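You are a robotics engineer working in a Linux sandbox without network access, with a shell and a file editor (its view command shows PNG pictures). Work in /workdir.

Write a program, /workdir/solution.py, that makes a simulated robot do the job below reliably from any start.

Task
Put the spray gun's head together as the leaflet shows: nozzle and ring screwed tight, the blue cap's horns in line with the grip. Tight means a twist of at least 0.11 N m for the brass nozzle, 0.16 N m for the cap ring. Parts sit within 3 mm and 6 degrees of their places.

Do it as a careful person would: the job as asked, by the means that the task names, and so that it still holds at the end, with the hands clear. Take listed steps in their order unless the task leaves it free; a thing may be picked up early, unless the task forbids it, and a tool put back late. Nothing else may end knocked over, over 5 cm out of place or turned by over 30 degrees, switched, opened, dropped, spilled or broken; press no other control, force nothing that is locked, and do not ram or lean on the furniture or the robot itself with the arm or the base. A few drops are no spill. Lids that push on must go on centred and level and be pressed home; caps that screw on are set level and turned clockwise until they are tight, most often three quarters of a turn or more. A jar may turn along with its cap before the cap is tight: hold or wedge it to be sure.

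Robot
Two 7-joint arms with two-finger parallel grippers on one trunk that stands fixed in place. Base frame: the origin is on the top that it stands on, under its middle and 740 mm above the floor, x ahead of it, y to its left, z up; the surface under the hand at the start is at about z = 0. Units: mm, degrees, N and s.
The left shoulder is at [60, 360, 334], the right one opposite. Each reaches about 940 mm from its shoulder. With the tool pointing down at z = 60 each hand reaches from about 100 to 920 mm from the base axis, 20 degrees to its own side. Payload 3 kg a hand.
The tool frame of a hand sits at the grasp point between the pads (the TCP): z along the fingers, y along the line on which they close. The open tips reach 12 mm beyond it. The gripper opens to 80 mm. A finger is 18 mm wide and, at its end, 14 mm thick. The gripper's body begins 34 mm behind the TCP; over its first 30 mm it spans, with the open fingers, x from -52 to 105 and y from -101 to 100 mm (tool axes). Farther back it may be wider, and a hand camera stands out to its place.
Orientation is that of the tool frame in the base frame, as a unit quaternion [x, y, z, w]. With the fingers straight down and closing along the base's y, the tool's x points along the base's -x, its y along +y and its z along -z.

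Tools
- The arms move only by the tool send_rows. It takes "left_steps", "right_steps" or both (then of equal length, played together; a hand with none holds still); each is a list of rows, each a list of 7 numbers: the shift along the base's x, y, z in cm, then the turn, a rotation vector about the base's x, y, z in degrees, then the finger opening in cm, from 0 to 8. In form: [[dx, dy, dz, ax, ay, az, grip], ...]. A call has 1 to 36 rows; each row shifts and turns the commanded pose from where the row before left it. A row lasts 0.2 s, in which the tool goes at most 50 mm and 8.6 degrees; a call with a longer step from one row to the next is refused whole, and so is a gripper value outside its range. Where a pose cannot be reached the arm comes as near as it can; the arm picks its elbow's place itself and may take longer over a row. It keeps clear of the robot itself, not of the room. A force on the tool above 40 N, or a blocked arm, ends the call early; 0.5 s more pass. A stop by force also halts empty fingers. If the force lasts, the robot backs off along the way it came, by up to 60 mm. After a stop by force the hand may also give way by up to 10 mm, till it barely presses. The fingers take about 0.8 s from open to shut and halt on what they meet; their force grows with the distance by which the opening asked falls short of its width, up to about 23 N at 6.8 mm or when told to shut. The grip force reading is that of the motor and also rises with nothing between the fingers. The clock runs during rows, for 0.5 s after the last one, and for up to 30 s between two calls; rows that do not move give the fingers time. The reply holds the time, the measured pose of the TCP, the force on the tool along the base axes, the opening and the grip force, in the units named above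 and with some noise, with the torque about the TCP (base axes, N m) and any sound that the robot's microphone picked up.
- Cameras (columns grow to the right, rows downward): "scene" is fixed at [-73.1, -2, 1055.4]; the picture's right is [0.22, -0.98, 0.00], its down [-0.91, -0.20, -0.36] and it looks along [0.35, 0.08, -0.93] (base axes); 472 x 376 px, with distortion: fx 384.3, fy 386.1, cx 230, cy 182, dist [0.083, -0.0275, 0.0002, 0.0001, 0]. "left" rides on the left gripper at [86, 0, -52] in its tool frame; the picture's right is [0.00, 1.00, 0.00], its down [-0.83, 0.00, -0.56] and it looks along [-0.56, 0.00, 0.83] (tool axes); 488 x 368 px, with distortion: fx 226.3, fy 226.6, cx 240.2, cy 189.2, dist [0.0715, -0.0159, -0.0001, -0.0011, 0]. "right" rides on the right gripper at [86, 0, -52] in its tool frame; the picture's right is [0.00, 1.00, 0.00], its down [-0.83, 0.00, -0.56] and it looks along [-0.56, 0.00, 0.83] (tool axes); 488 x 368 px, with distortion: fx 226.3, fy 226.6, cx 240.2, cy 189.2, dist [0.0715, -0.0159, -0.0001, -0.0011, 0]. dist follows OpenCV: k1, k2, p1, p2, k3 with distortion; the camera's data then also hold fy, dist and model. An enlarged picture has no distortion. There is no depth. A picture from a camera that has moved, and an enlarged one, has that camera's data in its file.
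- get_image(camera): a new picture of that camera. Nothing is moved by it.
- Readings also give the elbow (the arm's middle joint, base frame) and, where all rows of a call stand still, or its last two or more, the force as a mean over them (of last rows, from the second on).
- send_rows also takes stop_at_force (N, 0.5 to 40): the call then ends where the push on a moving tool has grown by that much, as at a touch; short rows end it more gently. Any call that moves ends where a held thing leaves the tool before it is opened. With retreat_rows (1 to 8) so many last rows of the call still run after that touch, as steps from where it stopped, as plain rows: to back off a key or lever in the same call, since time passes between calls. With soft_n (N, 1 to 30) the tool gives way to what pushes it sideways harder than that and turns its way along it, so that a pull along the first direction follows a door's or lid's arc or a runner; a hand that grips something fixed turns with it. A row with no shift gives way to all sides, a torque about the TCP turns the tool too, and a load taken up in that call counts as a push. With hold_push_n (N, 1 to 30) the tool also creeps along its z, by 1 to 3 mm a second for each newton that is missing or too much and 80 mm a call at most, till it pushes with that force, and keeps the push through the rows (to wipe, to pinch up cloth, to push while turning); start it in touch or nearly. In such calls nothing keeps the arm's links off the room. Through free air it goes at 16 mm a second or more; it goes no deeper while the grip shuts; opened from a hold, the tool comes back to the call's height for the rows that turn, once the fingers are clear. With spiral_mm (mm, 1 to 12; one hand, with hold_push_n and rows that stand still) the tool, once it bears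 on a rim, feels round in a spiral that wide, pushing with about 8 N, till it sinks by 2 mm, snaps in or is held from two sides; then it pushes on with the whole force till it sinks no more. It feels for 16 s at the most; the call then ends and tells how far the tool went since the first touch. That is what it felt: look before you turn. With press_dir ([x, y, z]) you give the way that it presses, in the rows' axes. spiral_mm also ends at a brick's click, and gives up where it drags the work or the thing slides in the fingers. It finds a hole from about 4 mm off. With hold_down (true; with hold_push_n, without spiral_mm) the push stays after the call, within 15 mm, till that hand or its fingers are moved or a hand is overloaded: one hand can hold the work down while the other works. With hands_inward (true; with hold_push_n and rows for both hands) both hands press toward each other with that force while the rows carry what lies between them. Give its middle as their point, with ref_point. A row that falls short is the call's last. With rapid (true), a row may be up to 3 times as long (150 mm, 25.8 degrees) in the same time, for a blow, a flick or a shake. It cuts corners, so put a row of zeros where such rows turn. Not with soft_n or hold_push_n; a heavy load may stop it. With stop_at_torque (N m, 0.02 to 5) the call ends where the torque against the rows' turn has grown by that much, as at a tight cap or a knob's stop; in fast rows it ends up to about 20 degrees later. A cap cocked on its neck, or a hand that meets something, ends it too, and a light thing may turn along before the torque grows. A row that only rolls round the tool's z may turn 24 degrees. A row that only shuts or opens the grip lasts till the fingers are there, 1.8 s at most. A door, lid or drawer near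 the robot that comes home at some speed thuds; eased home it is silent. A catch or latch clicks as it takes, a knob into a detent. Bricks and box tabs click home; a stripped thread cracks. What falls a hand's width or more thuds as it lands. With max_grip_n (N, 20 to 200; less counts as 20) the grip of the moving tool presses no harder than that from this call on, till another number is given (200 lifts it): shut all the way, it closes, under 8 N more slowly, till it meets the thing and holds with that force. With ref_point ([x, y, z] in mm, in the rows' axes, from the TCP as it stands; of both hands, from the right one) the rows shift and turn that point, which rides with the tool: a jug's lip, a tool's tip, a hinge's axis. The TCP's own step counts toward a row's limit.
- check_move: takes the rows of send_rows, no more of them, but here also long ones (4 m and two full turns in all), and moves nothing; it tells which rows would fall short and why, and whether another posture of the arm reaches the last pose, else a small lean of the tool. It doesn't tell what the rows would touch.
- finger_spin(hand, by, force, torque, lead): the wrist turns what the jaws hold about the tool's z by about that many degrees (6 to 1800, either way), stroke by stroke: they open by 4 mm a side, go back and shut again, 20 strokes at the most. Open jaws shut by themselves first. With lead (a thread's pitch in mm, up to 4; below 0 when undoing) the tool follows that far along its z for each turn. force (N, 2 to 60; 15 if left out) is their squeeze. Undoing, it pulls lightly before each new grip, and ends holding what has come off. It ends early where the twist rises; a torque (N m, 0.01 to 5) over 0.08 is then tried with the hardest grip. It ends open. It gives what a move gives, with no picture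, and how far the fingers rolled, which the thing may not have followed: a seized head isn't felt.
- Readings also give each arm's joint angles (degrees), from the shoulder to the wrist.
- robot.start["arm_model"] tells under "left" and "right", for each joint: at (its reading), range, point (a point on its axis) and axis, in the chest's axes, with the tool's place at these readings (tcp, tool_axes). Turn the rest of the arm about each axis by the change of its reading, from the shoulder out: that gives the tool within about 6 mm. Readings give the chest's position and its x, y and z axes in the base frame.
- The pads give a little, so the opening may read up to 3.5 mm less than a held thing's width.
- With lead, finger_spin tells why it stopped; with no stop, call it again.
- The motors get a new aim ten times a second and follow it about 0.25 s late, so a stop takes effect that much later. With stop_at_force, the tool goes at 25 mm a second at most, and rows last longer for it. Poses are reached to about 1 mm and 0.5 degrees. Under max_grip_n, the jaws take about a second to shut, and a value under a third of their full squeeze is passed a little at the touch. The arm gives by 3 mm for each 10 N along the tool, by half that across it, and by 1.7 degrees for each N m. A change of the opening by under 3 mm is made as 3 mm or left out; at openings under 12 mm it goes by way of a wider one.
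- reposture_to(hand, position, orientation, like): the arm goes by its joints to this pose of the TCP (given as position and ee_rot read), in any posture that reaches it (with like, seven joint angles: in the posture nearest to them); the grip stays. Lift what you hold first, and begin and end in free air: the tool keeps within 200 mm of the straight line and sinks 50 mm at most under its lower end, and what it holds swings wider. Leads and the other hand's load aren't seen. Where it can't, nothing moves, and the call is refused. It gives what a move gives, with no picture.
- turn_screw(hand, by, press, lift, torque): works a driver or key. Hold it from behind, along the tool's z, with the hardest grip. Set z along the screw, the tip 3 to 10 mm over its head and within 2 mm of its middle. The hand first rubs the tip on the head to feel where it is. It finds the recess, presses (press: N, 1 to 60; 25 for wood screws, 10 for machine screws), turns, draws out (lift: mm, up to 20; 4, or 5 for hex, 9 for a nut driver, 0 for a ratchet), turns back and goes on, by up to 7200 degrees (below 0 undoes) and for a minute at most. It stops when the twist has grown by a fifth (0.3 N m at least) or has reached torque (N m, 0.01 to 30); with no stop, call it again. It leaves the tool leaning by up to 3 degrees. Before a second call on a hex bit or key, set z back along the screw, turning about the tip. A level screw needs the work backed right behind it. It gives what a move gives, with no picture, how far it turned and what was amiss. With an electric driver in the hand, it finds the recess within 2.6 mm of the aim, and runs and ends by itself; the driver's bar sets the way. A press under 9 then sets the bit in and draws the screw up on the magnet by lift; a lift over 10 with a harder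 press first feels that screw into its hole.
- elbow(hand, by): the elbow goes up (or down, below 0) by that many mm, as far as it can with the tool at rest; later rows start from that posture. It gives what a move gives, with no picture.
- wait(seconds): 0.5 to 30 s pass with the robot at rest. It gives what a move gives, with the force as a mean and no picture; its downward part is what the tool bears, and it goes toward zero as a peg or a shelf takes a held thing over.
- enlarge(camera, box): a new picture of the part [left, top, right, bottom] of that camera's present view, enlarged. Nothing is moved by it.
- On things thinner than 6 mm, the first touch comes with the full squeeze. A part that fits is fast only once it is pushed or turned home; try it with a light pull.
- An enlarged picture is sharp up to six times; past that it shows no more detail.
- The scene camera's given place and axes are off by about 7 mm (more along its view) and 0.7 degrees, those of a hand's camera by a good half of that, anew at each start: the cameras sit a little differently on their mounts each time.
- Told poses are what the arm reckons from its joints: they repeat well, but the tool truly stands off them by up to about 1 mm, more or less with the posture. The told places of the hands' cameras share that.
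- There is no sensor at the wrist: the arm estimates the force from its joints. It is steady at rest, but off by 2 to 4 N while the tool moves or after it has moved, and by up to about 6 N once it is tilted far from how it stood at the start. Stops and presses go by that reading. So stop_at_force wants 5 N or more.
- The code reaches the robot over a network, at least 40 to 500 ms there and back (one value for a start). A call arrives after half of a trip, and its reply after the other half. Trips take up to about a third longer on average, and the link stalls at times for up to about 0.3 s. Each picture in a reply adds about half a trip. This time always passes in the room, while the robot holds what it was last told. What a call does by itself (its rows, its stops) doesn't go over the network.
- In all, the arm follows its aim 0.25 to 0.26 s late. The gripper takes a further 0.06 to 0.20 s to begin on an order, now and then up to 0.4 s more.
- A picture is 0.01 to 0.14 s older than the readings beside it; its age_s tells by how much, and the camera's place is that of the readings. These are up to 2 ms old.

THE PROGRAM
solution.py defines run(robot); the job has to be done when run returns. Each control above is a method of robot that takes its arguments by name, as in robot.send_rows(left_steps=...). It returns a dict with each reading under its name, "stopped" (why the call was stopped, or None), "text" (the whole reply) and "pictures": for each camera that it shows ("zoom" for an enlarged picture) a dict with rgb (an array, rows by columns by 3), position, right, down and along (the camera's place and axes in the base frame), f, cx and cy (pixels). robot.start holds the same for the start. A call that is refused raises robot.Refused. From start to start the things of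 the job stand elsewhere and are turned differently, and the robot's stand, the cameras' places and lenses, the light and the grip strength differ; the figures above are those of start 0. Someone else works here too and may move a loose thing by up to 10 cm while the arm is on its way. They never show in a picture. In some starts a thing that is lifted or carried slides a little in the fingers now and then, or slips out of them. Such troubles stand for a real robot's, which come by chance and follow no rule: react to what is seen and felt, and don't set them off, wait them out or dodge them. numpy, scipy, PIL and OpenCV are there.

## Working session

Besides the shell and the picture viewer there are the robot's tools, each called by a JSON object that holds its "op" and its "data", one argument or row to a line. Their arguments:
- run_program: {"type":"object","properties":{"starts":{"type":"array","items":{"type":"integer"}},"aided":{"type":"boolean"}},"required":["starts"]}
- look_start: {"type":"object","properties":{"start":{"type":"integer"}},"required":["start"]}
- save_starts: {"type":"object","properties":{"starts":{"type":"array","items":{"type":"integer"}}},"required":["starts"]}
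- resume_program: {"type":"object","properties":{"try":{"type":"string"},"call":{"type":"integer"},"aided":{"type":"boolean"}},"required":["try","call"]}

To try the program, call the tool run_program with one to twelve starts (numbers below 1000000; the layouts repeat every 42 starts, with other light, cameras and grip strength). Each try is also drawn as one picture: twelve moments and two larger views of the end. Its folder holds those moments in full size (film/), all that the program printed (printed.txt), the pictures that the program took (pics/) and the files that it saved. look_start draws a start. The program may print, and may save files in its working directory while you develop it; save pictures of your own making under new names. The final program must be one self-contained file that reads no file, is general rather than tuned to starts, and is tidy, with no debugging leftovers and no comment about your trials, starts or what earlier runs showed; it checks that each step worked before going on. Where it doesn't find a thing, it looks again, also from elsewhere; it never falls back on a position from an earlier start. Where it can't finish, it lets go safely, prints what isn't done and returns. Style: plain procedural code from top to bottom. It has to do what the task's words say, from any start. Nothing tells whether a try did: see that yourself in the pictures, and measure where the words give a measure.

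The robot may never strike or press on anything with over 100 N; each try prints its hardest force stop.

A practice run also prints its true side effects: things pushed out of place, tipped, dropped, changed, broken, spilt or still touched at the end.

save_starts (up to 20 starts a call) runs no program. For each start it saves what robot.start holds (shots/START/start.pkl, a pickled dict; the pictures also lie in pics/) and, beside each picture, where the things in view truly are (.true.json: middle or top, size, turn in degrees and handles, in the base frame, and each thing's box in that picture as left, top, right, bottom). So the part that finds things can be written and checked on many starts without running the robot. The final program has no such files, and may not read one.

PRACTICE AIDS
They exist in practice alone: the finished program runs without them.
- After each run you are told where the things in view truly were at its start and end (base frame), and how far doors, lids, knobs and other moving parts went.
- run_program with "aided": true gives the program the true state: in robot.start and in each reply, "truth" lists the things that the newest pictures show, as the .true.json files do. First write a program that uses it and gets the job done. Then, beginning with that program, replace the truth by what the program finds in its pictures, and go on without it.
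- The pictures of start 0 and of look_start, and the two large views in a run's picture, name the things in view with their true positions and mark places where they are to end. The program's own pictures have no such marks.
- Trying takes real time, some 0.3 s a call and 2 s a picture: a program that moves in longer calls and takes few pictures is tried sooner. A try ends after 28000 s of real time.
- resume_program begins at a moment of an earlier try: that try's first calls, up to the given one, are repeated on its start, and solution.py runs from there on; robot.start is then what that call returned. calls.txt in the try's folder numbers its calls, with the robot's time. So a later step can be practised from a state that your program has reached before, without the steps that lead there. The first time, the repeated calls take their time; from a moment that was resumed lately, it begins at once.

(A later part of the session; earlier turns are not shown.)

```bash
cd /workdir && cat src/c_fit.py src/d_move.py
```

```text
# ---------------------------------------------------------------- shapes and their edges in a picture

def make_shape(outline, rims, blocks=(), lines=(), round_=True):
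    """A turned body with the closed outline [(radius, z), ...], plus convex blocks.

    rims are the corners of the outline that show as circles, lines further straight edges.
    """
    outline = np.array(outline, float)
    height, radius = outline[:, 1].max(), outline[:, 0].max()
    bottom = outline[:, 1].min()
    solid = np.zeros((int((height - bottom) * 10) + 21, int(radius * 10) + 21), np.uint8)
    both = np.vstack([outline, outline[::-1] * [-1, 1]]) if outline[0, 0] == 0 else outline
    cv2.fillPoly(solid, [np.int32(np.round((both - [0, bottom]) * 10 + [0, 10]))], 1)
    lines, planes, hull = list(lines), [], []
    for corners in blocks:
        planes.append(ConvexHull(corners).equations)
        hull += list(corners)
        for k in range(4):
            lines += [(corners[k], corners[k + 4]), (corners[k + 4], corners[(k + 1) % 4 + 4])]
    around = np.radians(np.arange(0, 360, 15))
    hull = np.array(hull + [(r * np.cos(a), r * np.sin(a), z)
                            for r, z in outline[ConvexHull(np.vstack([outline, outline * [-1, 1]])).vertices % len(outline)]
                            for a in around])
    return SimpleNamespace(outline=outline, rims=outline[list(rims)], solid=cv2.erode(solid, np.ones((5, 5), np.uint8)),
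                           bottom=bottom, planes=planes, lines=np.array(lines, float).reshape(-1, 2, 3),
                           hull=np.unique(hull.round(2), axis=0), radius=radius, height=hull[:, 2].max(), round=round_)


def wire_shape(lines):
    """A shape that is only some straight edges."""
    return make_shape([(0, 0), (0.1, 0), (0, 0.1)], (), lines=lines, round_=False)


def loop(corners):
    return list(zip(corners, corners[1:] + corners[:1]))


def horn(side):
    return np.array([(x, side * y, z) for z, inner, outer in ((24.0, 6.0, 12.0), (35.8, 9.4, 11.8))
                     for x, y in ((-3.5, inner), (3.5, inner), (3.5, outer), (-3.5, outer))])


SHAPES = {
    "seal": make_shape([(6.25, 0), (9.3, 0), (9.3, 8.7), (9, 9), (6.7, 9), (6.25, 8.5)], (0, 1, 2, 5)),
    "nozzle": make_shape([(0, 16), (6.1, 10), (6.1, 0), (9.6, 0), (9.6, 10.5), (8.9, 11), (2.1, 21.7), (1.7, 24), (0, 24)],
                         (2, 3, 4, 7)),
    "baffle": make_shape([(10.25, 0), (16.45, 0), (16.45, 8.3), (15.8, 9), (10.9, 9), (10.25, 8.1)], (0, 1, 2, 4, 5)),
    "cap": make_shape([(3.9, 22), (10.5, 19), (10.5, 0), (16.45, 0), (16.45, 3), (13.45, 3), (13.45, 22.3), (12, 24), (3.9, 24)],
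                      (2, 3, 4, 5, 7, 8), (horn(1), horn(-1)), round_=False),
    "ring": make_shape([(14, 18), (18.3, 18), (18.3, 0), (22.2, 0), (22.2, 19), (21, 21), (14.8, 21), (14, 20.2)],
                       (2, 3, 4, 5, 7)),
    "head": make_shape([(0, -40), (19, -40), (19, -15), (18, -15), (18, -1), (17, 0), (6, 0), (6, 15), (4.6, 16),
                        (1.2, 16), (1.2, 22.5), (0.5, 27), (0, 27)], (5, 8)),
}


# Edges of an open finger's pad that the hand's own camera sees; y counts from the pad's face.
PAD_EDGES = np.array([[(8.75, 9.4, -2.9), (8.75, 9.4, 8.5)], [(-6.2, 8, -4.3), (7.2, 8, -4.3)],
                      [(-8.75, 1, -3.9), (-8.75, 7, -3.9)], [(8.25, 2, 11.6), (8.25, 7.5, 11.6)],
                      [(-8.75, 0, -3.2), (-8.75, 0, 1.1)]])


def inside(shape, points):
    rows = np.clip((points[..., 2] - shape.bottom) * 10 + 10.5, 0, shape.solid.shape[0] - 1).astype(int)
    columns = np.minimum(np.hypot(points[..., 0], points[..., 1]) * 10 + 0.5, shape.solid.shape[1] - 1).astype(int)
    within = shape.solid[rows, columns] > 0
    for planes in shape.planes:
        within |= (points @ planes[:, :3].T + planes[:, 3]).max(-1) < -0.2
    return within


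def hidden(shape, points, eye):
    """Which points the shape hides from the eye; all in the shape's frame."""
    reach = np.r_[0.6:6:0.6, 6:50:1.5]
    return inside(shape, points[:, None] + unit(eye - points)[:, None] * reach[:, None]).any(1)


def shape_edges(shape, eye, spacing):
    """Points on the edges that the eye sees, with the edges' directions; in the shape's frame."""
    points, tangents, lines = [], [], list(shape.lines)
    for radius, z in shape.rims:
        a = np.linspace(0, 2 * np.pi, max(int(2 * np.pi * radius / spacing), 6), endpoint=False)
        points.append(np.c_[radius * np.cos(a), radius * np.sin(a), np.full_like(a, z)])
        tangents.append(np.c_[-np.sin(a), np.cos(a), 0 * a])
    distance, bearing = max(np.hypot(eye[0], eye[1]), 1e-6), np.arctan2(eye[1], eye[0])
    for (r0, z0), (r1, z1) in zip(shape.outline, shape.outline[1:]):
        if z1 - z0 > 1.5:
            grazing = (r0 + (r1 - r0) / (z1 - z0) * (eye[2] - z0)) / distance
            for a in bearing + np.arccos(grazing) * np.array([1, -1]) if abs(grazing) < 1 else ():
                lines.append([(r * np.cos(a), r * np.sin(a), z) for r, z in ((r0, z0), (r1, z1))])
    for a, b in np.array(lines).reshape(-1, 2, 3):
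        count = int(np.linalg.norm(b - a) / spacing) + 1
        points.append(a + np.outer((np.arange(count) + 0.5) / count, b - a))
        tangents.append(np.tile(unit(b - a), (count, 1)))
    points, tangents = np.vstack(points), np.vstack(tangents)
    seen = ~hidden(shape, points, eye)
    return points[seen], tangents[seen]


def behind_box(points, eye, low, high):
    """Which points a box hides from the eye."""
    way = eye - points
    way = np.where(np.abs(way) < 1e-6, 1e-6, way)
    a, b = (np.minimum(low, high) - points) / way, (np.maximum(low, high) - points) / way
    enter, leave = np.minimum(a, b).max(-1), np.maximum(a, b).min(-1)
    return (enter < leave) & (leave > 0) & (enter < 1)


def behind_fingers(view, points):
    if view.tool is None:
        return np.zeros(points.shape[:-1], bool)
    points, eye, half = local(points, view.tool), local(view.pose[0], view.tool), view.width / 2
    return np.any([behind_box(points, eye, (-x, side * (half + inner), near), (x, side * (half + outer), far))
                   for side in (1, -1)
                   for x, inner, outer, near, far in ((9.8, -0.7, 15, -5, 13), (12, 7, 30, -40, -4))], 0)


def make_view(picture, pose, tool=None, width=80.0):
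    """A picture without distortion, taken from the given camera pose."""
    rgb, focal = np.asarray(picture["rgb"]), float(picture["f"])
    lens = np.array([[focal, 0, picture["cx"]], [0, picture.get("fy", focal), picture["cy"]], [0, 0, 1]], float)
    if "dist" in picture:
        plain = lens.copy()
        plain[1, 1] = focal
        rgb = cv2.undistort(rgb, lens, np.array(picture["dist"], float), None, plain)
    return SimpleNamespace(rgb=rgb, focal=focal, centre=lens[:2, 2], pose=pose, tool=tool, width=width, slopes=None,
                           blurred={}, size=np.array(rgb.shape[1::-1]))


def project(view, points, pose=None):
    seen = local(np.asarray(points, float), pose or view.pose)
    return view.centre + view.focal * seen[..., :2] / np.maximum(seen[..., 2:], 1.0)


def rays(view, pixels):
    flat = (np.asarray(pixels, float) - view.centre) / view.focal
    return np.concatenate([flat, np.ones(flat.shape[:-1] + (1,))], -1) @ view.pose[1].T


def on_level(view, pixels, height):
    way = rays(view, pixels)
    return view.pose[0] + way * (height - view.pose[0][2]) / np.minimum(way[..., 2:], -1e-3)


def in_picture(view, pixels, border=3):
    return np.all((pixels >= border) & (pixels < view.size - border), -1)


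def sample(image, pixels):
    count = pixels[..., 0].size
    flat = np.resize(pixels.astype(np.float32), (count // 1024 + 1, 1024, 2))
    values = cv2.remap(image, flat, None, cv2.INTER_LINEAR, borderMode=cv2.BORDER_REPLICATE)
    return values.reshape((-1,) + image.shape[2:])[:count].reshape(pixels.shape[:-1] + image.shape[2:])


def slopes(view):
    """Per pixel: the colour gradient's products xx, xy and yy, in units of a faint edge."""
    if view.slopes is None:
        smooth = cv2.GaussianBlur(np.sqrt(view.rgb.astype(np.float32) + 4), (0, 0), 1.1)
        dx, dy = cv2.Sobel(smooth, -1, 1, 0) / 8, cv2.Sobel(smooth, -1, 0, 1) / 8
        products = np.dstack([(dx * dx).sum(2), (dx * dy).sum(2), (dy * dy).sum(2)])
        view.slopes = products / max(12 * np.median(products[..., 0] + products[..., 2]), 0.005)
    return view.slopes


def across(products, normals):
    """Edge strength across the normals less that along them, and the whole strength."""
    xx, xy, yy = np.moveaxis(products, -1, 0)
    nx, ny = np.moveaxis(normals, -1, 0)
    return (xx - yy) * (nx * nx - ny * ny) + 4 * xy * nx * ny, xx + yy


def visible_edges(view, shape, pose, spacing, covers=()):
    """Edge points (in the shape's frame) that show in the view, their pixels and normals there."""
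    points, tangents = shape_edges(shape, local(view.pose[0], pose), spacing)
    world = pose[0] + points @ pose[1].T
    pixels = project(view, world)
    along = unit(project(view, world + 0.05 * tangents @ pose[1].T) - pixels)
    keep = in_picture(view, pixels) & ~behind_fingers(view, world)
    for cover, cover_pose in covers:
        keep &= ~hidden(cover, local(world, cover_pose), local(view.pose[0], cover_pose))
    return points[keep], pixels[keep], along[keep, ::-1] * [1, -1]


def edge_scores(view, pixels, normals, blur):
    """How well each stack of pixels lies on edges across the normals, give or take blur pixels."""
    blur = max(round(blur), 1)
    if blur not in view.blurred:
        products = slopes(view)
        strength = products[..., :1] + products[..., 2:]
        view.blurred[blur] = cv2.GaussianBlur(products / (strength + 3), (0, 0), blur) * (1 + blur / 2)
    strength = across(sample(view.blurred[blur], pixels), normals)[0]
    return (np.clip(strength, -0.2, 1) * in_picture(view, pixels)).mean(-1)


def grid(*axes):
    return np.stack(np.meshgrid(*axes, indexing="ij"), -1).reshape(-1, len(axes))


def span(reach, step):
    return np.linspace(-reach, reach, 2 * int(np.ceil(reach / step)) + 1)


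def best_shift(view, shape, pose, shifts, blur, count=90, covers=()):
    """The shift of the pose under which the shape's edges show best (blur in mm), and its score."""
    points, _, normals = visible_edges(view, shape, pose, blur, covers)
    if len(points) < 10:
        return pose, 0.0
    some = np.linspace(0, len(points) - 1, min(count, len(points))).astype(int)
    pixels = project(view, pose[0] + points[some] @ pose[1].T + shifts[:, None])
    scores = edge_scores(view, pixels, normals[some], blur * view.focal / np.linalg.norm(pose[0] - view.pose[0]))
    return shifted(pose, shifts[scores.argmax()]), scores.max()


def match_edges(view, pixels, normals, reach):
    """For each model pixel, how far along its normal the best edge lies, and how good that is."""
    steps = np.arange(-np.ceil(reach) - 1, np.ceil(reach) + 1.1, 0.5)
    strength, whole = across(sample(slopes(view), pixels[:, None] + normals[:, None] * steps[:, None]), normals[:, None])
    quality = np.maximum(strength, 0) ** 2 / (whole + 1e-6) / (whole + 1)
    peak = np.zeros_like(quality, bool)
    peak[:, 1:-1] = (strength[:, 1:-1] >= strength[:, :-2]) & (strength[:, 1:-1] > strength[:, 2:])
    merit = peak * quality * np.maximum(strength, 0) ** 0.15 * np.exp(-0.5 * (steps / (0.7 * reach)) ** 2)
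    rows, best = np.arange(len(pixels)), np.clip(merit.argmax(1), 1, len(steps) - 2)
    before, at, after = (strength[rows, best + k] for k in (-1, 0, 1))
    offset = steps[best] + 0.25 * np.clip((after - before) / np.maximum(2 * at - before - after, 1e-6), -1, 1)
    return offset, quality[rows, best] * peak[rows, best]


def fit_edges(staging, spread, reaches=(3.0, 2.0, 1.2, 0.8, 0.5, 0.4), covers=(), spacing=0.8):
    """Adjust some numbers till the shapes' edges lie on those of the pictures.

    staging(numbers) lists (view, camera pose, shape, pose); the numbers start at zero and are
    trusted to about spread. Returns them and, per entry, the share of edges that was found.
    """
    spread = np.asarray(spread, float)
    numbers = np.zeros(len(spread))
    for reach in reaches:
        matches, shares = [], []
        for view, camera, shape, pose in staging(numbers):
            slopes(view)
            view = SimpleNamespace(**{**vars(view), "pose": camera})
            points, pixels, normals = visible_edges(view, shape, pose, spacing, covers)
            if len(points) < 10:
                return numbers, np.zeros(1)
            scale = view.focal / np.linalg.norm(pose[0] - camera[0])
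            offset, quality = match_edges(view, pixels, normals, max(reach * scale, 2.0))
            matches.append((points, pixels + normals * offset[:, None], normals, quality, max(0.4 * reach * scale, 0.7)))
            shares.append(np.mean(quality * (np.abs(offset) < max(0.4 * scale, 1.3))))

        def misses(values):
            return np.concatenate([np.sum((project(view, pose[0] + m[0] @ pose[1].T, camera) - m[1]) * m[2], 1) / m[4]
                                   for (view, camera, _, pose), m in zip(staging(values), matches)])

        miss = misses(numbers)
        jacobian = np.stack([(misses(numbers + 0.01 * e) - miss) / 0.01 for e in np.eye(len(numbers))], 1)
        quality, step = np.concatenate([m[3] for m in matches]), np.zeros(len(numbers))
        for _ in range(6):
            weighted = jacobian.T * quality / (1 + (miss + jacobian @ step) ** 2) / 4
            step = -np.linalg.solve(weighted @ jacobian + np.diag(spread ** -2), weighted @ miss + numbers / spread ** 2)
        numbers = numbers + step
    return numbers, np.array(shares)


def nudged(pose, numbers, pivot=0.0):
    """The pose shifted by numbers[:3] and turned by numbers[3:] about its own axes, at a height on its z."""
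    rotation = pose[1] @ turn(numbers[3:6])
    return pose[0] + numbers[:3] + pivot * (pose[1][:, 2] - rotation[:, 2]), rotation


def fit_pose(views, shape, pose, shift=(10, 10, 10), tilt=15.0, covers=(), **options):
    """Refine a pose from the edges in the views; returns it and the share of edges found."""
    def staging(numbers):
        return [(view, view.pose, shape, nudged(pose, numbers, shape.height / 2)) for view in views]

    numbers, shares = fit_edges(staging, [*shift, tilt, tilt, 0.01 if shape.round else 20], covers=covers, **options)
    return nudged(pose, numbers, shape.height / 2), shares.mean()


# ---------------------------------------------------------------- moving and taking pictures

def act(w, control, **arguments):
    w.reading = getattr(w.robot, control)(**arguments)
    return w.reading


def tool_pose(w, hand):
    return np.array(w.reading[hand + "_position"], float), Rotation.from_quat(w.reading[hand + "_ee_rot"]).as_matrix()


def width_of(w, hand):
    return w.reading[hand + "_width"]


def send(w, hand, steps, **options):
    """Play (shift, turn) steps with the present grip order."""
    rows = [[*map(float, np.divide(shift, 10)), *map(float, spin), float(w.grip[hand]) / 10] for shift, spin in steps]
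    return act(w, "send_rows", **{hand + "_steps": rows}, **options)


def slide(w, hand, shift, spin=(0, 0, 0), step=25.0, rest=0, **options):
    """Shift and turn the tool along a straight line; tells whether it got through."""
    count = int(max(np.linalg.norm(shift) / step, np.linalg.norm(spin) / 7)) + 1
    steps = [(np.divide(shift, count), np.divide(spin, count))] * count + [(np.zeros(3), np.zeros(3))] * rest
    for first in range(0, len(steps), 36):
        if send(w, hand, steps[first:first + 36], **options)["stopped"]:
            return False
    return True


def slide_to(w, hand, pose, **options):
    """Go straight to the pose; tells whether the tool arrived."""
    position, rotation = tool_pose(w, hand)
    through = slide(w, hand, pose[0] - position, rotvec(pose[1] @ rotation.T), **options)
    position, rotation = tool_pose(w, hand)
    return through and np.linalg.norm(pose[0] - position) < 2.5 and np.linalg.norm(rotvec(pose[1] @ rotation.T)) < 2


def set_grip(w, hand, width, **options):
    w.grip[hand] = float(np.clip(width, 0, 80))
    send(w, hand, [(np.zeros(3), np.zeros(3))], **options)
    return width_of(w, hand)


def riding_balls(w, hand):
    """The fingers, and a ball round whatever they hold."""
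    balls = finger_balls(width_of(w, hand))
    return np.vstack([balls, [[0, 0, 6, 26]]]) if w.grip[hand] == 0 else balls


def travel(w, hand, goal):
    """Take the arm to a posture by a free route; tells whether it arrived."""
    arm = w.arms[hand]
    route = joint_route(w, hand, goal, riding_balls(w, hand))
    for posture in route or ():
        start = joints_of(w, hand)
        pieces = int(np.max(np.abs(posture - start) / [50, 50, 50, 50, 70, 70, 170])) + 1
        for joints in np.linspace(start, posture, pieces + 1)[1:]:
            position, rotation = tool_poses(arm, joint_motions(arm, joints[None]))
            try:
                act(w, "reposture_to", hand=hand, position=position[0].tolist(),
                    orientation=Rotation.from_matrix(rotation[0]).as_quat().tolist(), like=joints.tolist())
            except w.robot.Refused:
                return False
            if w.reading["stopped"]:
                return False
    return route is not None


def rest_for(w, hand, joints):
    """For each stack of postures, the other arm's resting posture that leaves it room (or -1), and a cost."""
    flat, present = joints.reshape(-1, 7), joints_of(w, other(hand))
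    slack = np.array([partner_slack(w, hand, flat, rest).reshape(joints.shape[:-1]).min(-1) for rest in REST_POSTURES])
    cost = np.array([0, 0.3, 0.6])[:, None] + np.clip(1 - slack / 25, 0, 1) * 2 + np.where(slack > 0, 0, np.inf) \
        + (np.abs(REST_POSTURES - present).max(1) > 12)[:, None]
    return cost.argmin(0), cost.min(0)


def park(w, hand, rest=0):
    if np.abs(joints_of(w, hand) - REST_POSTURES[rest]).max() > 12 and not travel(w, hand, REST_POSTURES[rest]):
        raise Trouble(f"the {hand} arm finds no way out of the work")


def reach_options(w, hand, paths, costs=0.0):
    """Ways for the arm to pass through each path, a list of tool poses, cheapest first.

    An option holds the path's index, the joints at its first pose and the other arm's resting posture.
    """
    arm = w.arms[hand]
    joints, owners, cost = postures(w, hand, [path[-1] for path in paths])
    stack, good = [joints], np.ones(len(joints), bool)
    for k in range(len(paths[0]) - 2, -1, -1) if len(joints) else ():
        joints, reached = solve_joints(arm, np.array([paths[i][k][0] for i in owners]),
                                       np.array([paths[i][k][1] for i in owners]), joints, 8, 0.0)
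        good &= reached & (np.abs(joints - stack[-1]).max(1) < 60)
        stack.append(joints)
    stack, owners, cost = np.stack(stack[::-1], 1)[good], owners[good], cost[good]
    if not len(stack):
        return []
    slack = own_slack(w, hand, stack.reshape(-1, 7)).reshape(stack.shape[:2]).min(1)
    rest, rest_cost = rest_for(w, hand, stack)
    cost = cost + rest_cost + np.broadcast_to(costs, len(paths))[owners] + 2 * np.clip(1 - slack / 20, 0, 1) \
        + travel_cost(stack[:, 0], joints_of(w, hand))
    return [SimpleNamespace(hand=hand, index=owners[k], joints=stack[k, 0], rest=rest[k], cost=cost[k])
            for k in np.argsort(cost) if slack[k] > 0 and np.isfinite(cost[k])]


def take_option(w, options, tries=4):
    """Travel to the first of the options that can be got to, and return it."""
    for option in options[:tries]:
        park(w, other(option.hand), option.rest)
        if travel(w, option.hand, option.joints):
            return option
    return None


def free_options(w, hand, poses, costs=0.0):
    """Options for reaching those of the poses that lie well in free air."""
    balls = np.vstack([HAND_BALLS, riding_balls(w, hand)])
    placed = place_balls(balls, np.array([p[0] for p in poses]), np.array([p[1] for p in poses]))
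    free = np.minimum(ground_gap(w, placed) - 35, np.minimum(gun_gap(w, placed), room_gap(w, placed)) - 8) > 0
    return reach_options(w, hand, [[p] for p in poses], costs + np.where(free, 0, np.inf))


def go_to_any(w, hand, poses, costs=0.0):
    """Travel to the handiest of the poses; returns its index, or None."""
    option = take_option(w, free_options(w, hand, poses, costs))
    return option and option.index


def travel_cost(a, b):
    return np.linalg.norm((a - b) * [1, 1, 1, 1, 0.6, 0.6, 0.3], axis=-1) / 60


def told_pose(picture):
    axes = np.array([picture["right"], picture["down"], picture["along"]], float).T
    return np.array(picture["position"], float), Rotation.from_matrix(axes).as_matrix()


def view_of(w, camera, picture):
    told = told_pose(picture)
    if camera not in HANDS:
        return make_view(picture, told)
    tool = compose(told, inverse(w.told_mount[camera]))
    return make_view(picture, compose(tool, w.mount[camera]), tool, width_of(w, camera))


def wide_view(w, camera):
    return view_of(w, camera, w.robot.get_image(camera=camera)["pictures"][camera])


def enlarged(w, camera, middle, half_height):
    """An enlarged view round a pixel of the camera's whole picture."""
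    size = np.array(w.lens[camera]["rgb"].shape[1::-1], float)
    half = size / size[1] * np.clip(half_height, size[1] / 13, size[1] / 2)
    middle = np.clip(middle, half, size - half)
    box = np.r_[middle - half, middle + half].round().astype(int).tolist()
    return view_of(w, camera, w.robot.enlarge(camera=camera, box=box)["pictures"]["zoom"])


def camera_pose(w, camera):
    return compose(tool_pose(w, camera), w.mount[camera]) if camera in HANDS else told_pose(w.lens[camera])


def close_view(w, camera, points, margin):
    """An enlarged view that holds the points, with a margin in mm round them."""
    lens, seen = w.lens[camera], local(np.atleast_2d(points), camera_pose(w, camera))
    depth = np.maximum(seen[:, 2:], 30)
    flat = seen[:, :2] / depth
    flat *= 1 + lens.get("dist", [0])[0] * np.sum(flat ** 2, 1, keepdims=True)
    pixels, border = [lens["cx"], lens["cy"]] + lens["f"] * flat, lens["f"] * margin / depth
    low, high = (pixels - border).min(0), (pixels + border).max(0)
    return enlarged(w, camera, (low + high) / 2, np.max((high - low) * [0.76, 1]) / 2)


def viewing_pose(w, hand, point, distance, yaw, lean, offside=0.0):
    """The tool pose that has the point at this distance, offside degrees toward the fingers from the camera's axis."""
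    rotation, (eye, axes) = leaning(yaw, lean), w.mount[hand]
    return point - rotation @ (eye + distance * axes @ turn(-EX * offside) @ EZ), rotation


def make_world(robot):
    start = robot.start
    w = SimpleNamespace(robot=robot, reading=start, arms={h: make_arm(start, h) for h in HANDS},
                        grip={h: 80.0 for h in HANDS}, lens=dict(start["pictures"]), told_mount={}, mount={},
                        board=None, gun=None, leaflet=None, stack_top=27.0, stack_radius=6.0, parts={})
    act(w, "wait", seconds=1)
    for hand in HANDS:
        w.lens[hand] = robot.get_image(camera=hand)["pictures"][hand]
        w.mount[hand] = w.told_mount[hand] = compose(inverse(tool_pose(w, hand)), told_pose(w.lens[hand]))
    return w
```

```bash
cd /workdir && cat src/e_look.py src/f_plan.py; cat mk.sh devhead.py lib.py e8.py ex0.py
```

```text
# ---------------------------------------------------------------- finding things

def calibrate(w, hand):
    """Find how the hand's camera really sits, from the open fingers' pads in its picture."""
    origin, told = (np.zeros(3), np.eye(3)), w.told_mount[hand]
    pads = wire_shape([(edge + [0, 40, 0]) * [1, side, 1] for edge in PAD_EDGES for side in (1, -1)])
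    position, rotation = tool_pose(w, hand)
    views = [close_view(w, hand, position + side * 45 * rotation[:, 1], 27) for side in (1, -1)]
    shifts = grid(span(12, 0.8), span(12, 0.8), span(24, 1.6)) @ told[1].T
    scores = 0
    for view in views:
        view.pose, view.tool = told, None
        points, _, normals = visible_edges(view, pads, origin, 2.0)
        scores += edge_scores(view, project(view, points - shifts[:, None]), normals, 3)
    rough = shifted(told, shifts[scores.argmax()])
    numbers, shares = fit_edges(lambda x: [(view, nudged(rough, x), pads, origin) for view in views],
                                [5, 5, 5, 0.25, 0.25, 0.25], (1.0, 0.6, 0.4, 0.3), spacing=0.4)
    if shares.min() > 0.5:
        w.mount[hand] = nudged(rough, numbers)
    return shares.min() > 0.5


def look_down(w, point, hands=HANDS, height=520.0):
    """Bring a hand's camera high over the point; returns that hand, or None."""
    options = []
    for hand in hands:
        choices = grid([0, -30, 30, -60, 60, -90, 90, 180], [-32, -20], [0, 50, -50])
        poses = [viewing_pose(w, hand, point, height + rise, yaw, lean, -32 - lean) for yaw, lean, rise in choices]
        options += free_options(w, hand, poses, np.abs(choices - [0, -32, 0]) @ [0.03, 0.05, 0.02])
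    option = take_option(w, sorted(options, key=lambda option: option.cost))
    return option and option.hand

# ---------------------------------------------------------------- choosing grips

# Where the fingers may take a part: its radius there, and from which height to which.
GRIP_ZONES = {"seal": (9.3, 0.0, 9.0), "nozzle": (9.6, 0.0, 10.5), "baffle": (16.5, 0.0, 9.0),
              "cap": (13.5, 3.5, 22.0), "ring": (22.2, 0.0, 19.0)}
# From up to this tilt a part drops onto its lower face when it is let go.
RIGHTING_TILT = {"seal": 45.0, "nozzle": 33.0, "baffle": 50.0, "cap": 36.0, "ring": 45.0}
REVERSIBLE = ("seal", "baffle")
STAND_OFF = 50.0
PAD_CORNERS = np.array([(x, 0, z) for x in (-9, 9) for z in (-4.5, 12)], float)


def tilt_of(pose):
    return angle(pose[1][:, 2], EZ)


def middle_of(name, pose):
    return pose[0] + pose[1][:, 2] * SHAPES[name].height / 2


def parts_gap(w, balls, but):
    solids = [(pose[0], pose[0] + pose[1][:, 2] * SHAPES[name].height, SHAPES[name].radius)
              for name, pose in w.parts.items() if name != but]
    return (solids_distance(balls[..., :3], solids) - balls[..., 3]).min(-1) if solids else np.full(balls.shape[:-2], 99.0)


def hand_slack(w, name, positions, rotations, widths):
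    """By how much the hand clears its surroundings at these poses, with the fingers at each of the widths."""
    body = place_balls(HAND_BALLS, positions, rotations)
    fingers = place_balls(np.vstack([finger_balls(width) for width in widths]), positions, rotations)
    return np.min([ground_gap(w, body) - 4, gun_gap(w, body) - 6, room_gap(w, body) - 6, parts_gap(w, body, name) - 3,
                   gun_gap(w, fingers) - 3, room_gap(w, fingers) - 4, parts_gap(w, fingers, name) - 2], 0)


def tip_gap(w, positions, rotations, widths):
    """How far the finger tips stay off the table and, with some margin sideways, off the board."""
    x, y, z = np.meshgrid([-9, -4.5, 0, 4.5, 9], np.arange(min(widths) / 2, max(widths) / 2 + 15.9, 2), [12, 5, -2])
    points = np.c_[x.ravel(), np.minimum(y.ravel(), max(widths) / 2 + 14), z.ravel()]
    points = np.vstack([points, points * [1, -1, 1]]) @ np.swapaxes(rotations, -1, -2) + positions[..., None, :]
    beside = (np.abs(local(points, w.board)[..., :2]) - BOARD_SIZE[:2] / 2).max(-1)
    return (points[..., 2] - np.where(beside < 1.5, BOARD_SIZE[2], 0)).min(-1)


RELEASE_LEANS = np.arange(-48.0, 31, 1.5)
RELEASE_UPS = np.array([leaning(0, lean)[2] for lean in RELEASE_LEANS])
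RELEASE_HEIGHTS = np.maximum(1.0 - (PAD_CORNERS @ RELEASE_UPS.T).min(0),
                             5.0 - (HAND_BALLS[:, :3] @ RELEASE_UPS.T - HAND_BALLS[:, 3:]).min(0))


def release_for(name, origins, rotation):
    """How to lean the tool so that a part held at these origins is set down upright, or else flat on its side.

    Returns for each the lean, the part's tilt, the TCP's height over the surface and a cost.
    """
    tilts = angle(RELEASE_UPS, rotation[:, 2])
    depths = -origins @ RELEASE_UPS.T - (SHAPES[name].hull @ rotation.T @ RELEASE_UPS.T).min(0)
    heights = np.maximum(depths + 0.3, RELEASE_HEIGHTS)
    costs = np.where(tilts < RIGHTING_TILT[name], 5 * (tilts / RIGHTING_TILT[name]) ** 2, 14 + ((tilts - 90) / 12) ** 2) \
        + ((heights - depths) / 3) ** 2 + np.abs(RELEASE_LEANS) / 100
    best = costs.argmin(-1)
    return RELEASE_LEANS[best], tilts[best], np.take_along_axis(heights, best[..., None], -1)[..., 0], costs.min(-1)


def side_grips(name, pitch, seating):
    """Ways to hold the part across its axis, pitched between the pads: poses in the tool and their costs."""
    _, low, high = GRIP_ZONES[name]
    rotation = turn(EY * pitch) @ DOWN
    axis = rotation[:, 2]
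    middles = np.array([(x, 0, z) for x in ((0,) if abs(pitch) < 12 else np.arange(-7.5, 8, 1.5)) for z in np.arange(0, 14, 0.5)])
    origins = middles - axis * (low + high) / 2
    line = origins[:, None] + axis * np.linspace(low, high, 12)[:, None]
    depth = np.minimum(9 - np.abs(line[..., 0]), np.minimum(line[..., 2] + 4.5, 12 - line[..., 2]))
    cover = np.clip(depth / 3, 0, 1).mean(1) * (high - low) / min(high - low, 13)
    keep = cover > 0.3
    if seating or name == "cap":
        keep &= ((PAD_CORNERS - origins[:, None]) @ axis).min(1) > low + (0.9 if seating else 0)
    return origins[keep], rotation, 6 * (1 - np.minimum(cover[keep], 1)) ** 2 + 0.01 * np.abs(middles[keep] - 4 * EZ).sum(1)


def grip_families(name, pose, seating):
    """Candidate grips: the tool's rotation, origins and rotation of the part in it, costs, the width held."""
    axis, tilt = pose[1][:, 2], tilt_of(pose)
    level = unit(np.cross(EZ, axis)) if tilt > 3 else unit(np.cross(EY, axis))
    steep = 55 < tilt < 125
    rolls = [r + half for r in (-12, 0, 12) for half in (0, 180)] if steep else range(0, 360, 15)
    for pitch in (0, -6, 6) if seating else np.arange(-180, 180, 4.5) if tilt > 55 else range(-45, 46, 9):
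        origins, rotation, costs = side_grips(name, pitch, seating)
        costs = costs + (0.5 * abs(pitch) if seating else release_for(name, origins, rotation)[3])
        for roll in rolls if len(origins) else ():
            closing = turn(axis * roll) @ level
            tool = np.array([np.cross(closing, axis), closing, axis]).T @ rotation.T
            if angle(tool[:, 2], -EZ) < 48:
                yield tool, origins, rotation, costs, 2 * GRIP_ZONES[name][0]
    if steep and not seating and name != "cap":
        height = SHAPES[name].height
        for side, lean in itertools.product((1, -1), (0, -15, 15)):
            ahead = turn(axis * lean) @ unit(axis * axis[2] - EZ)
            tool = np.array([np.cross(side * axis, ahead), side * axis, ahead]).T
            origins = np.array([(x, -side * height / 2, z) for x in (-4, -2, 0, 2, 4) for z in np.arange(0, 8.1, 1)])
            rotation = swing(EZ, side * EY)
            costs = 2 + 0.1 * np.abs(origins[:, 0]) + 0.02 * origins[:, 2] ** 2 + release_for(name, origins, rotation)[3]
            yield tool, origins, rotation, costs, height


def find_grips(w, name, pose, seating):
    """Grips that touch nothing else, for seating the part on the gun or for setting it down anew."""
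    grips = []
    for tool, origins, rotation, costs, width in grip_families(name, pose, seating):
        positions = pose[0] - origins @ tool.T
        for play, extra in ((14, 0.0), (8, 0.7)):
            widths = (width - 1, width + play)
            gap = tip_gap(w, positions, tool, widths)
            cost = np.where((gap > 1.0) & (costs < 25), costs + extra + 0.5 * np.clip(2 - gap, 0, 1), np.inf)
            k = cost.argmin()
            if not np.isfinite(cost[k]):
                continue
            way = positions[k] + np.array([0 * EZ, -tool[:, 2] * STAND_OFF / 2, -tool[:, 2] * STAND_OFF, EZ * 25, EZ * STAND_OFF])
            slack = hand_slack(w, name, way, np.tile(tool, (5, 1, 1)), widths).min()
            if slack > 0:
                grip = SimpleNamespace(pose=(positions[k], tool), held=(origins[k], tool.T @ pose[1]), width=width,
                                       opening=width + play, seating=seating,
                                       cost=cost[k] + 1.5 * np.clip(1 - slack / 8, 0, 1) + (angle(tool[:, 2], -EZ) / 45) ** 2)
                grips.append(grip)
                break
    return sorted(grips, key=lambda grip: grip.cost)


def grip_options(w, grips, hands, most=40):
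    """Arm options for the grips, cheapest first; each carries its grip."""
    options = []
    for first in range(0, len(grips), most):
        batch = grips[first:first + most]
        paths = [[shifted(g.pose, -g.pose[1][:, 2] * STAND_OFF), shifted(g.pose, EZ * STAND_OFF), g.pose] for g in batch]
        for hand in hands:
            for option in reach_options(w, hand, paths, np.array([g.cost for g in batch])):
                option.grip = batch[option.index]
                options.append(option)
        if options:
            break
    return sorted(options, key=lambda option: option.cost)


def plan_pick(w, name, pose):
    """Options for taking the part straight to the gun or, failing that, for laying it down better."""
    direct = grip_options(w, find_grips(w, name, pose, True), w.fitters) if tilt_of(pose) < 55 else []
    if direct and direct[0].cost < 14:
        return direct
    indirect = grip_options(w, find_grips(w, name, pose, False), HANDS)
    for option in indirect:
        option.cost += 8
    return sorted(direct + indirect, key=lambda option: option.cost)


def free_spots(w, name):
    """Level places on the board and the table round it, with a cost for what stands near."""
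    grid = np.array([(x, y, 0) for x in np.arange(-200, 201, 25) for y in np.arange(-360, 361, 30)], float)
    beside = (np.abs(grid[:, :2]) - BOARD_SIZE[:2] / 2).max(1)
    spots = (w.board[0] + grid @ w.board[1].T) * [1, 1, 0] + np.outer(beside < 0, EZ * BOARD_SIZE[2])
    balls = np.c_[spots + 20 * EZ, np.zeros(len(spots))][:, None]
    tall = np.concatenate([balls, balls + [0, 0, 60, 0]], 1)
    near = np.min([gun_gap(w, tall) - 35, room_gap(w, tall) - 35, parts_gap(w, balls, name) - 25, 1.5 * np.abs(beside) - 25]
                  + [np.linalg.norm(spots - arm.foot, axis=1) - 200 for arm in w.arms.values()], 0) - SHAPES[name].radius / 2
    keep = (near > 10) & (spots[:, 0] > 120)
    return spots[keep], 4 * np.clip(1 - near[keep] / 60, 0, 1) + (beside[keep] > 0)


def plan_set_down(w, hand, name, held, width):
    """Options for setting the held part down where it is easy to take up again; each carries its tool pose."""
    lean, tilt, height, _ = release_for(name, *held)
    spots, costs = free_spots(w, name)
    reach = {h: np.linalg.norm(spots - w.arms[h].foot, axis=1) for h in HANDS}
    awkward = {h: np.clip((np.abs(reach[h] - 520) - 130) / 50, 0, 9) ** 2 for h in HANDS}
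    costs = costs + awkward[hand] + np.min([awkward[h] for h in w.fitters], 0) \
        + np.linalg.norm(spots - tool_pose(w, hand)[0], axis=1) / 150
    chosen = []
    for k in np.argsort(costs):
        if len(chosen) < 8 and all(np.linalg.norm(spots[k] - spots[j]) > 50 for j in chosen):
            chosen.append(k)
    poses, pose_costs = [], []
    for k, yaw in itertools.product(chosen, range(0, 360, 30)):
        rotation = leaning(yaw, lean)
        poses.append((spots[k] + EZ * height - rotation @ middle_of(name, held) * [1, 1, 0], rotation))
        pose_costs.append(costs[k])
    positions, rotations = np.array([p[0] for p in poses]), np.array([p[1] for p in poses])
    slack = np.min([hand_slack(w, name, positions + EZ * rise, rotations, (width, width + 16)) for rise in (0, 25, 50)], 0)
    pose_costs = np.where(slack > 0, pose_costs, np.inf)
    options, verdicts, good = reach_options(w, hand, [[shifted(p, EZ * STAND_OFF), p] for p in poses], pose_costs), {}, []
    for option in options:
        option.pose = poses[option.index]
        if option.index not in verdicts and len(verdicts) < 14:
            position, rotation = compose(option.pose, held)
            upright = tilt < RIGHTING_TILT[name]
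            axis = EZ if upright else unit(rotation[:, 2] * [1, 1, 0])
            level = option.pose[0][2] - height
            lying = (position * [1, 1, 0] + EZ * (level + (0 if upright else SHAPES[name].radius)), swing(EZ, axis))
            later = grip_options(w, find_grips(w, name, lying, upright), w.fitters if upright else HANDS)
            verdicts[option.index] = later[0].cost - (0 if upright else 6) if later else np.inf
        option.cost += verdicts.get(option.index, np.inf)
        if np.isfinite(option.cost):
            good.append(option)
            if verdicts[option.index] < 7 and len(good) >= 4:
                break
    return sorted(good, key=lambda option: option.cost)

#!/bin/bash
# usage: mk.sh experiment.py  -> dev solution
cd /workdir; cat src/[a-y]_*.py > solution.py; echo "VERBOSE=${2:-True}" >> solution.py; cat $1 >> solution.py; cat devhead.py >> solution.py; python3 -m py_compile solution.py

import pickle as _pk, time as _tm, traceback as _tb
np.set_printoptions(suppress=True,linewidth=220,precision=1)
class Spy:
    """logs calls and pictures"""
    def __init__(s,robot,verbose=True):
        s._r=robot; s.h="right"; s.start=robot.start; s.Refused=robot.Refused; s.log=[]; s.n=0; s.last=robot.start; s.tag=''; s.verbose=verbose; s.w=None; s.t0=_tm.time(); s.truth=None
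    def __getattr__(s,name):
        f=getattr(s._r,name)
        def call(**kw):
            try: r=f(**kw)
            except s.Refused as e:
                print(f'  [{s.n}] REFUSED',name,str(e)[:300]); raise
            s.n+=1
            if r.get('truth'): s.truth={t['name']:t for t in r['truth']}
            if r.get('pictures'):
                for c,p in r['pictures'].items():
                    w=s.w
                    s.log.append(dict(n=s.n,tag=s.tag,camera=kw.get('camera'),pic=p,state={k:v for k,v in s.last.items() if k not in('pictures','text','truth')},truth=r.get('truth'),
                        mount=w and dict(w.mount),told_mount=w and dict(w.told_mount),gun=w and w.gun,board=w and w.board,leaflet=w and w.leaflet))
            elif 't' in r:
                s.last=r
                h=kw.get('hand') or ('left' if 'left_steps' in kw else 'right' if 'right_steps' in kw else getattr(s,'h','right')); s.h=h
                ex=[l for l in r['text'].split('\n') if not l.startswith(('t:','left_','right_','chest','left joints','right joints'))]
                if s.verbose or ex or r['stopped']:
                    o={k:v for k,v in kw.items() if k not in('left_steps','right_steps','hand','position','orientation','like')}
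                    dq=f" dq{np.abs(np.array(r[h+'_joint angles'])-kw['like']).max():.0f}" if 'like' in kw else ''
                    print(f"  [{s.n}] {r['t']} {name[:6]} {h[0]} {o or ''} p{r[h+'_position']} F{r[h+'_contact_force']} T{r[h+'_wrist_torque']} w{r[h+'_width']}/{r[h+'_finger_force']} q{np.round(r[h+'_joint angles']).astype(int).tolist()}{dq}",r['stopped'] or '',ex or '')
            return r
        return call
    def save(s):
        _pk.dump(dict(start=s.start,log=s.log),open('log.pkl','wb')); print('calls',s.n,'pics',len(s.log),'real',round(_tm.time()-s.t0),'cpu',round(_tm.process_time()))
    def tr(s,*names):
        for n,t in (s.truth or {}).items():
            if any(k in n for k in names): print('     TRUTH',n,t['centre'],'yaw',t['yaw'],'tilt',t['tilt'],t['foot_top_z'])
def run(robot):
    import sys
    spy=Spy(robot,True); out=sys.stdout
    if not VERBOSE: sys.stdout=open('dbg.txt','w',buffering=1)
    try: job(spy)
    except Exception:
        _tb.print_exc(file=sys.stdout); print(_tb.format_exc().split('\n')[-2][:200],file=out)
    finally: spy.save(); sys.stdout=out
import pickle,time,glob,os
for f in sorted(glob.glob('/workdir/src/[a-y]_*.py')): exec(compile(open(f).read(),f,'exec'))
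np.set_printoptions(suppress=True,linewidth=200,precision=2)
from dv import sheet
def told_pose(pic): return np.array(pic['position'],float),Rotation.from_matrix(np.array([pic['right'],pic['down'],pic['along']]).T).as_matrix()
def draw(view,items,s=1,camera=None):
    im=cv2.resize(view.rgb,None,fx=s,fy=s,interpolation=cv2.INTER_CUBIC)
    v=SimpleNamespace(**{**vars(view),'pose':camera or view.pose})
    for shape,pose in items:
        _,px,n=visible_edges(v,shape,pose,0.8)
        for p in (px+.5)*s-.5: cv2.circle(im,tuple(np.int32(p*16)),int(14),(0,255,0),-1,cv2.LINE_AA,4)
    return im
def loadlog(run):
    d=pickle.load(open(sorted(glob.glob(f'/workdir/runs/{run}*'),key=len)[0]+'/log.pkl','rb')); return d['start'],d['log']
def logview(l,mount=None):
    told=told_pose(l['pic']); h=l['camera']
    if h not in HANDS or l['told_mount'] is None: return make_view(l['pic'],told)
    tool=compose(told,inverse(l['told_mount'][h]))
    return make_view(l['pic'],compose(tool,mount or l['mount'][h]),tool,l['state'][h+'_width'])
def resid(items,reach=0.7):
    """per rim: LSQ (dr,dz); per wall: dr"""
    rows={}
    for view,cam,shape,pose in items:
        slopes(view); v=SimpleNamespace(**{**vars(view),'pose':cam})
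        P,px,n=visible_edges(v,shape,pose,0.5); sc=v.focal/np.linalg.norm(pose[0]-cam[0])
        off,q=match_edges(v,px,n,reach*sc)
        r=np.hypot(P[:,0],P[:,1]); er=P*[1,1,0]/r[:,None]
        J=lambda d:np.sum((project(v,pose[0]+(P+0.01*d)@pose[1].T)-px)*n,1)/0.01
        Jr,Jz=J(er),J(EZ)
        for i in range(len(P)):
            k=[j for j,(a,b) in enumerate(shape.rims) if abs(a-r[i])<1e-3 and abs(b-P[i,2])<1e-3]
            if k: key=('rim',*shape.rims[k[0]].round(2).tolist())
            else:
                key=('other',)
                for (r0,z0),(r1,z1) in zip(shape.outline,shape.outline[1:]):
                    if z0<P[i,2]<z1 and abs(r0+(r1-r0)*(P[i,2]-z0)/(z1-z0)-r[i])<1e-2: key=('wall',float(r0),float(z0),float(z1),'lo' if P[i,2]<(z0+z1)/2 else 'hi')
            rows.setdefault(key,[]).append((Jr[i]/sc,Jz[i]/sc,off[i]/sc,q[i]))
    for k,a in sorted(rows.items(),key=str):
        a=np.array(a); A=a[:,:2]*([1,1] if k[0]=='rim' else [1,0]); wq=a[:,3].copy()
        for _ in range(8):
            x=np.linalg.solve((A.T*wq)@A+0.3*np.eye(2),(A.T*wq)@a[:,2]); wq=a[:,3]/(1+((a[:,2]-A@x)/.12)**2)
        print('  ',k,'dr,dz',x,'n',len(a),'q %.2f'%a[:,3].mean(),'inl %.2f'%wq.mean())
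def job(robot):
    w=make_world(robot); robot.w=w
    robot.tag='pad'
    for h in HANDS: print(calibrate(w,h),rotvec(w.told_mount[h][1].T@w.mount[h][1]),w.mount[h][0])
    h=look_down(w,np.array([290,-90,0.]),height=560); robot.tag='first'; wide_view(w,h)
    T=robot.truth; c=np.array(T['spray gun work board']['centre'])*[1,1,0]
    if abs(c[1]+90)>150:
        h=look_down(w,c+[10,0,0],height=540)
    robot.tag='second'; wide_view(w,h)
    robot.tag='tile'
    for dx,dy in grid([-120,90],[-250,0,250]): close_view(w,h,c+[dx,dy,0],135)
    T=robot.truth if 0 else T
    robot.tag='gun'; close_view(w,h,c+[-20,10,100],120)
    robot.tag='head'; close_view(w,h,c+[-20,-4,150],30)
    for n,t in T.items():
        if 'spray' not in n: robot.tag=n; close_view(w,h,np.array(t['centre'])+np.random.uniform(-5,5,3),36)
def world0(robot):
    if 'arm_model' not in robot.start: robot.start['arm_model']=AM
    if 'pictures' not in robot.start: robot.start['pictures']={}
    w=make_world(robot); robot.w=w
    w.mount['right']=compose(w.told_mount['right'],(np.array([-2.35,4,8.08]),turn([-.33,.03,-.14])))
    w.board=(np.array([280,100,4.5]),np.eye(3)); w.gun=(np.array([259.85,95.38,148.8]),np.eye(3)); w.leaflet=(np.array([441,10,0.]),turn(EZ*-4)@turn(EY*27))
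    ax=unit([-.81,.58,0]); w.fitters=('right',)
    w.parts=dict(seal=(np.array([126.1,202.1,0]),np.eye(3)),nozzle=(np.array([266.13,-154.29,18.6]),swing(EZ,ax)),baffle=(np.array([347.,354,9]),np.eye(3)),cap=(np.array([349.,-98,9]),turn(EZ*-4)),ring=(np.array([121.,-20,0]),np.eye(3)))
    for h in HANDS:
        if width_of(w,h)<79: w.grip[h]=0 if w.reading[h+'_finger_force']>8 else width_of(w,h)
    return w
def inhand(w,h,name,guess):
    w.robot.tag=name+'_hand'
    p=compose(tool_pose(w,h),guess); v=close_view(w,h,p[0]+p[1][:,2]*SHAPES[name].height/2,SHAPES[name].radius+12)
    p,sh=fit_pose([v],SHAPES[name],compose(v.tool,guess),shift=(3,3,3),tilt=8); g=compose(inverse(v.tool),p)
    print('inhand',name,g[0],'axis',g[1][:,2]*100,'guess',guess[0],guess[1][:,2]*100,sh); return g
def pick(w,name,options):
    o=take_option(w,options); assert o
    h,g=o.hand,o.grip
    print('grip',h,g.pose[0],g.pose[1][:,2],g.held[0],g.held[1][:,2],o.cost)
    set_grip(w,h,g.opening)
    assert slide_to(w,h,shifted(g.pose,-g.pose[1][:,2]*STAND_OFF))
    assert slide_to(w,h,g.pose,step=8,stop_at_force=12)
    set_grip(w,h,0); w.robot.tr(name)
    assert slide(w,h,EZ*STAND_OFF,rest=1)
    return h,inhand(w,h,name,g.held)
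def over(w,h,name,g,level,clear):
    poses=[]
    for yaw in range(0,360,15):
        R=leaning(yaw,0); R=swing(R@g[1][:,2],EZ)@R
        poses.append((w.gun[0]+EZ*(w.stack_top+42)-R@g[0],R))
    k=go_to_any(w,h,poses); assert k is not None
    R=poses[k][1]; print('yaw',k*15)
    assert slide_to(w,h,(w.gun[0]+EZ*(w.stack_top+clear)-R@g[0],R),step=10,rest=1)
    w.robot.tag=name+'_over'; v=close_view(w,h,[w.gun[0],w.gun[0]+EZ*(w.stack_top+clear+SHAPES[name].height)],24)
    p,sh=fit_pose([v],SHAPES[name],compose(v.tool,g),shift=(1,1,1),tilt=3)
    H,sh2=fit_pose([v],SHAPES['head'],w.gun,shift=(1,1,.3),tilt=.01,covers=[(SHAPES[name],p)])
    print('part',p[0],p[1][:,2]*100,sh,'head',H[0],sh2)
    return p,H
```

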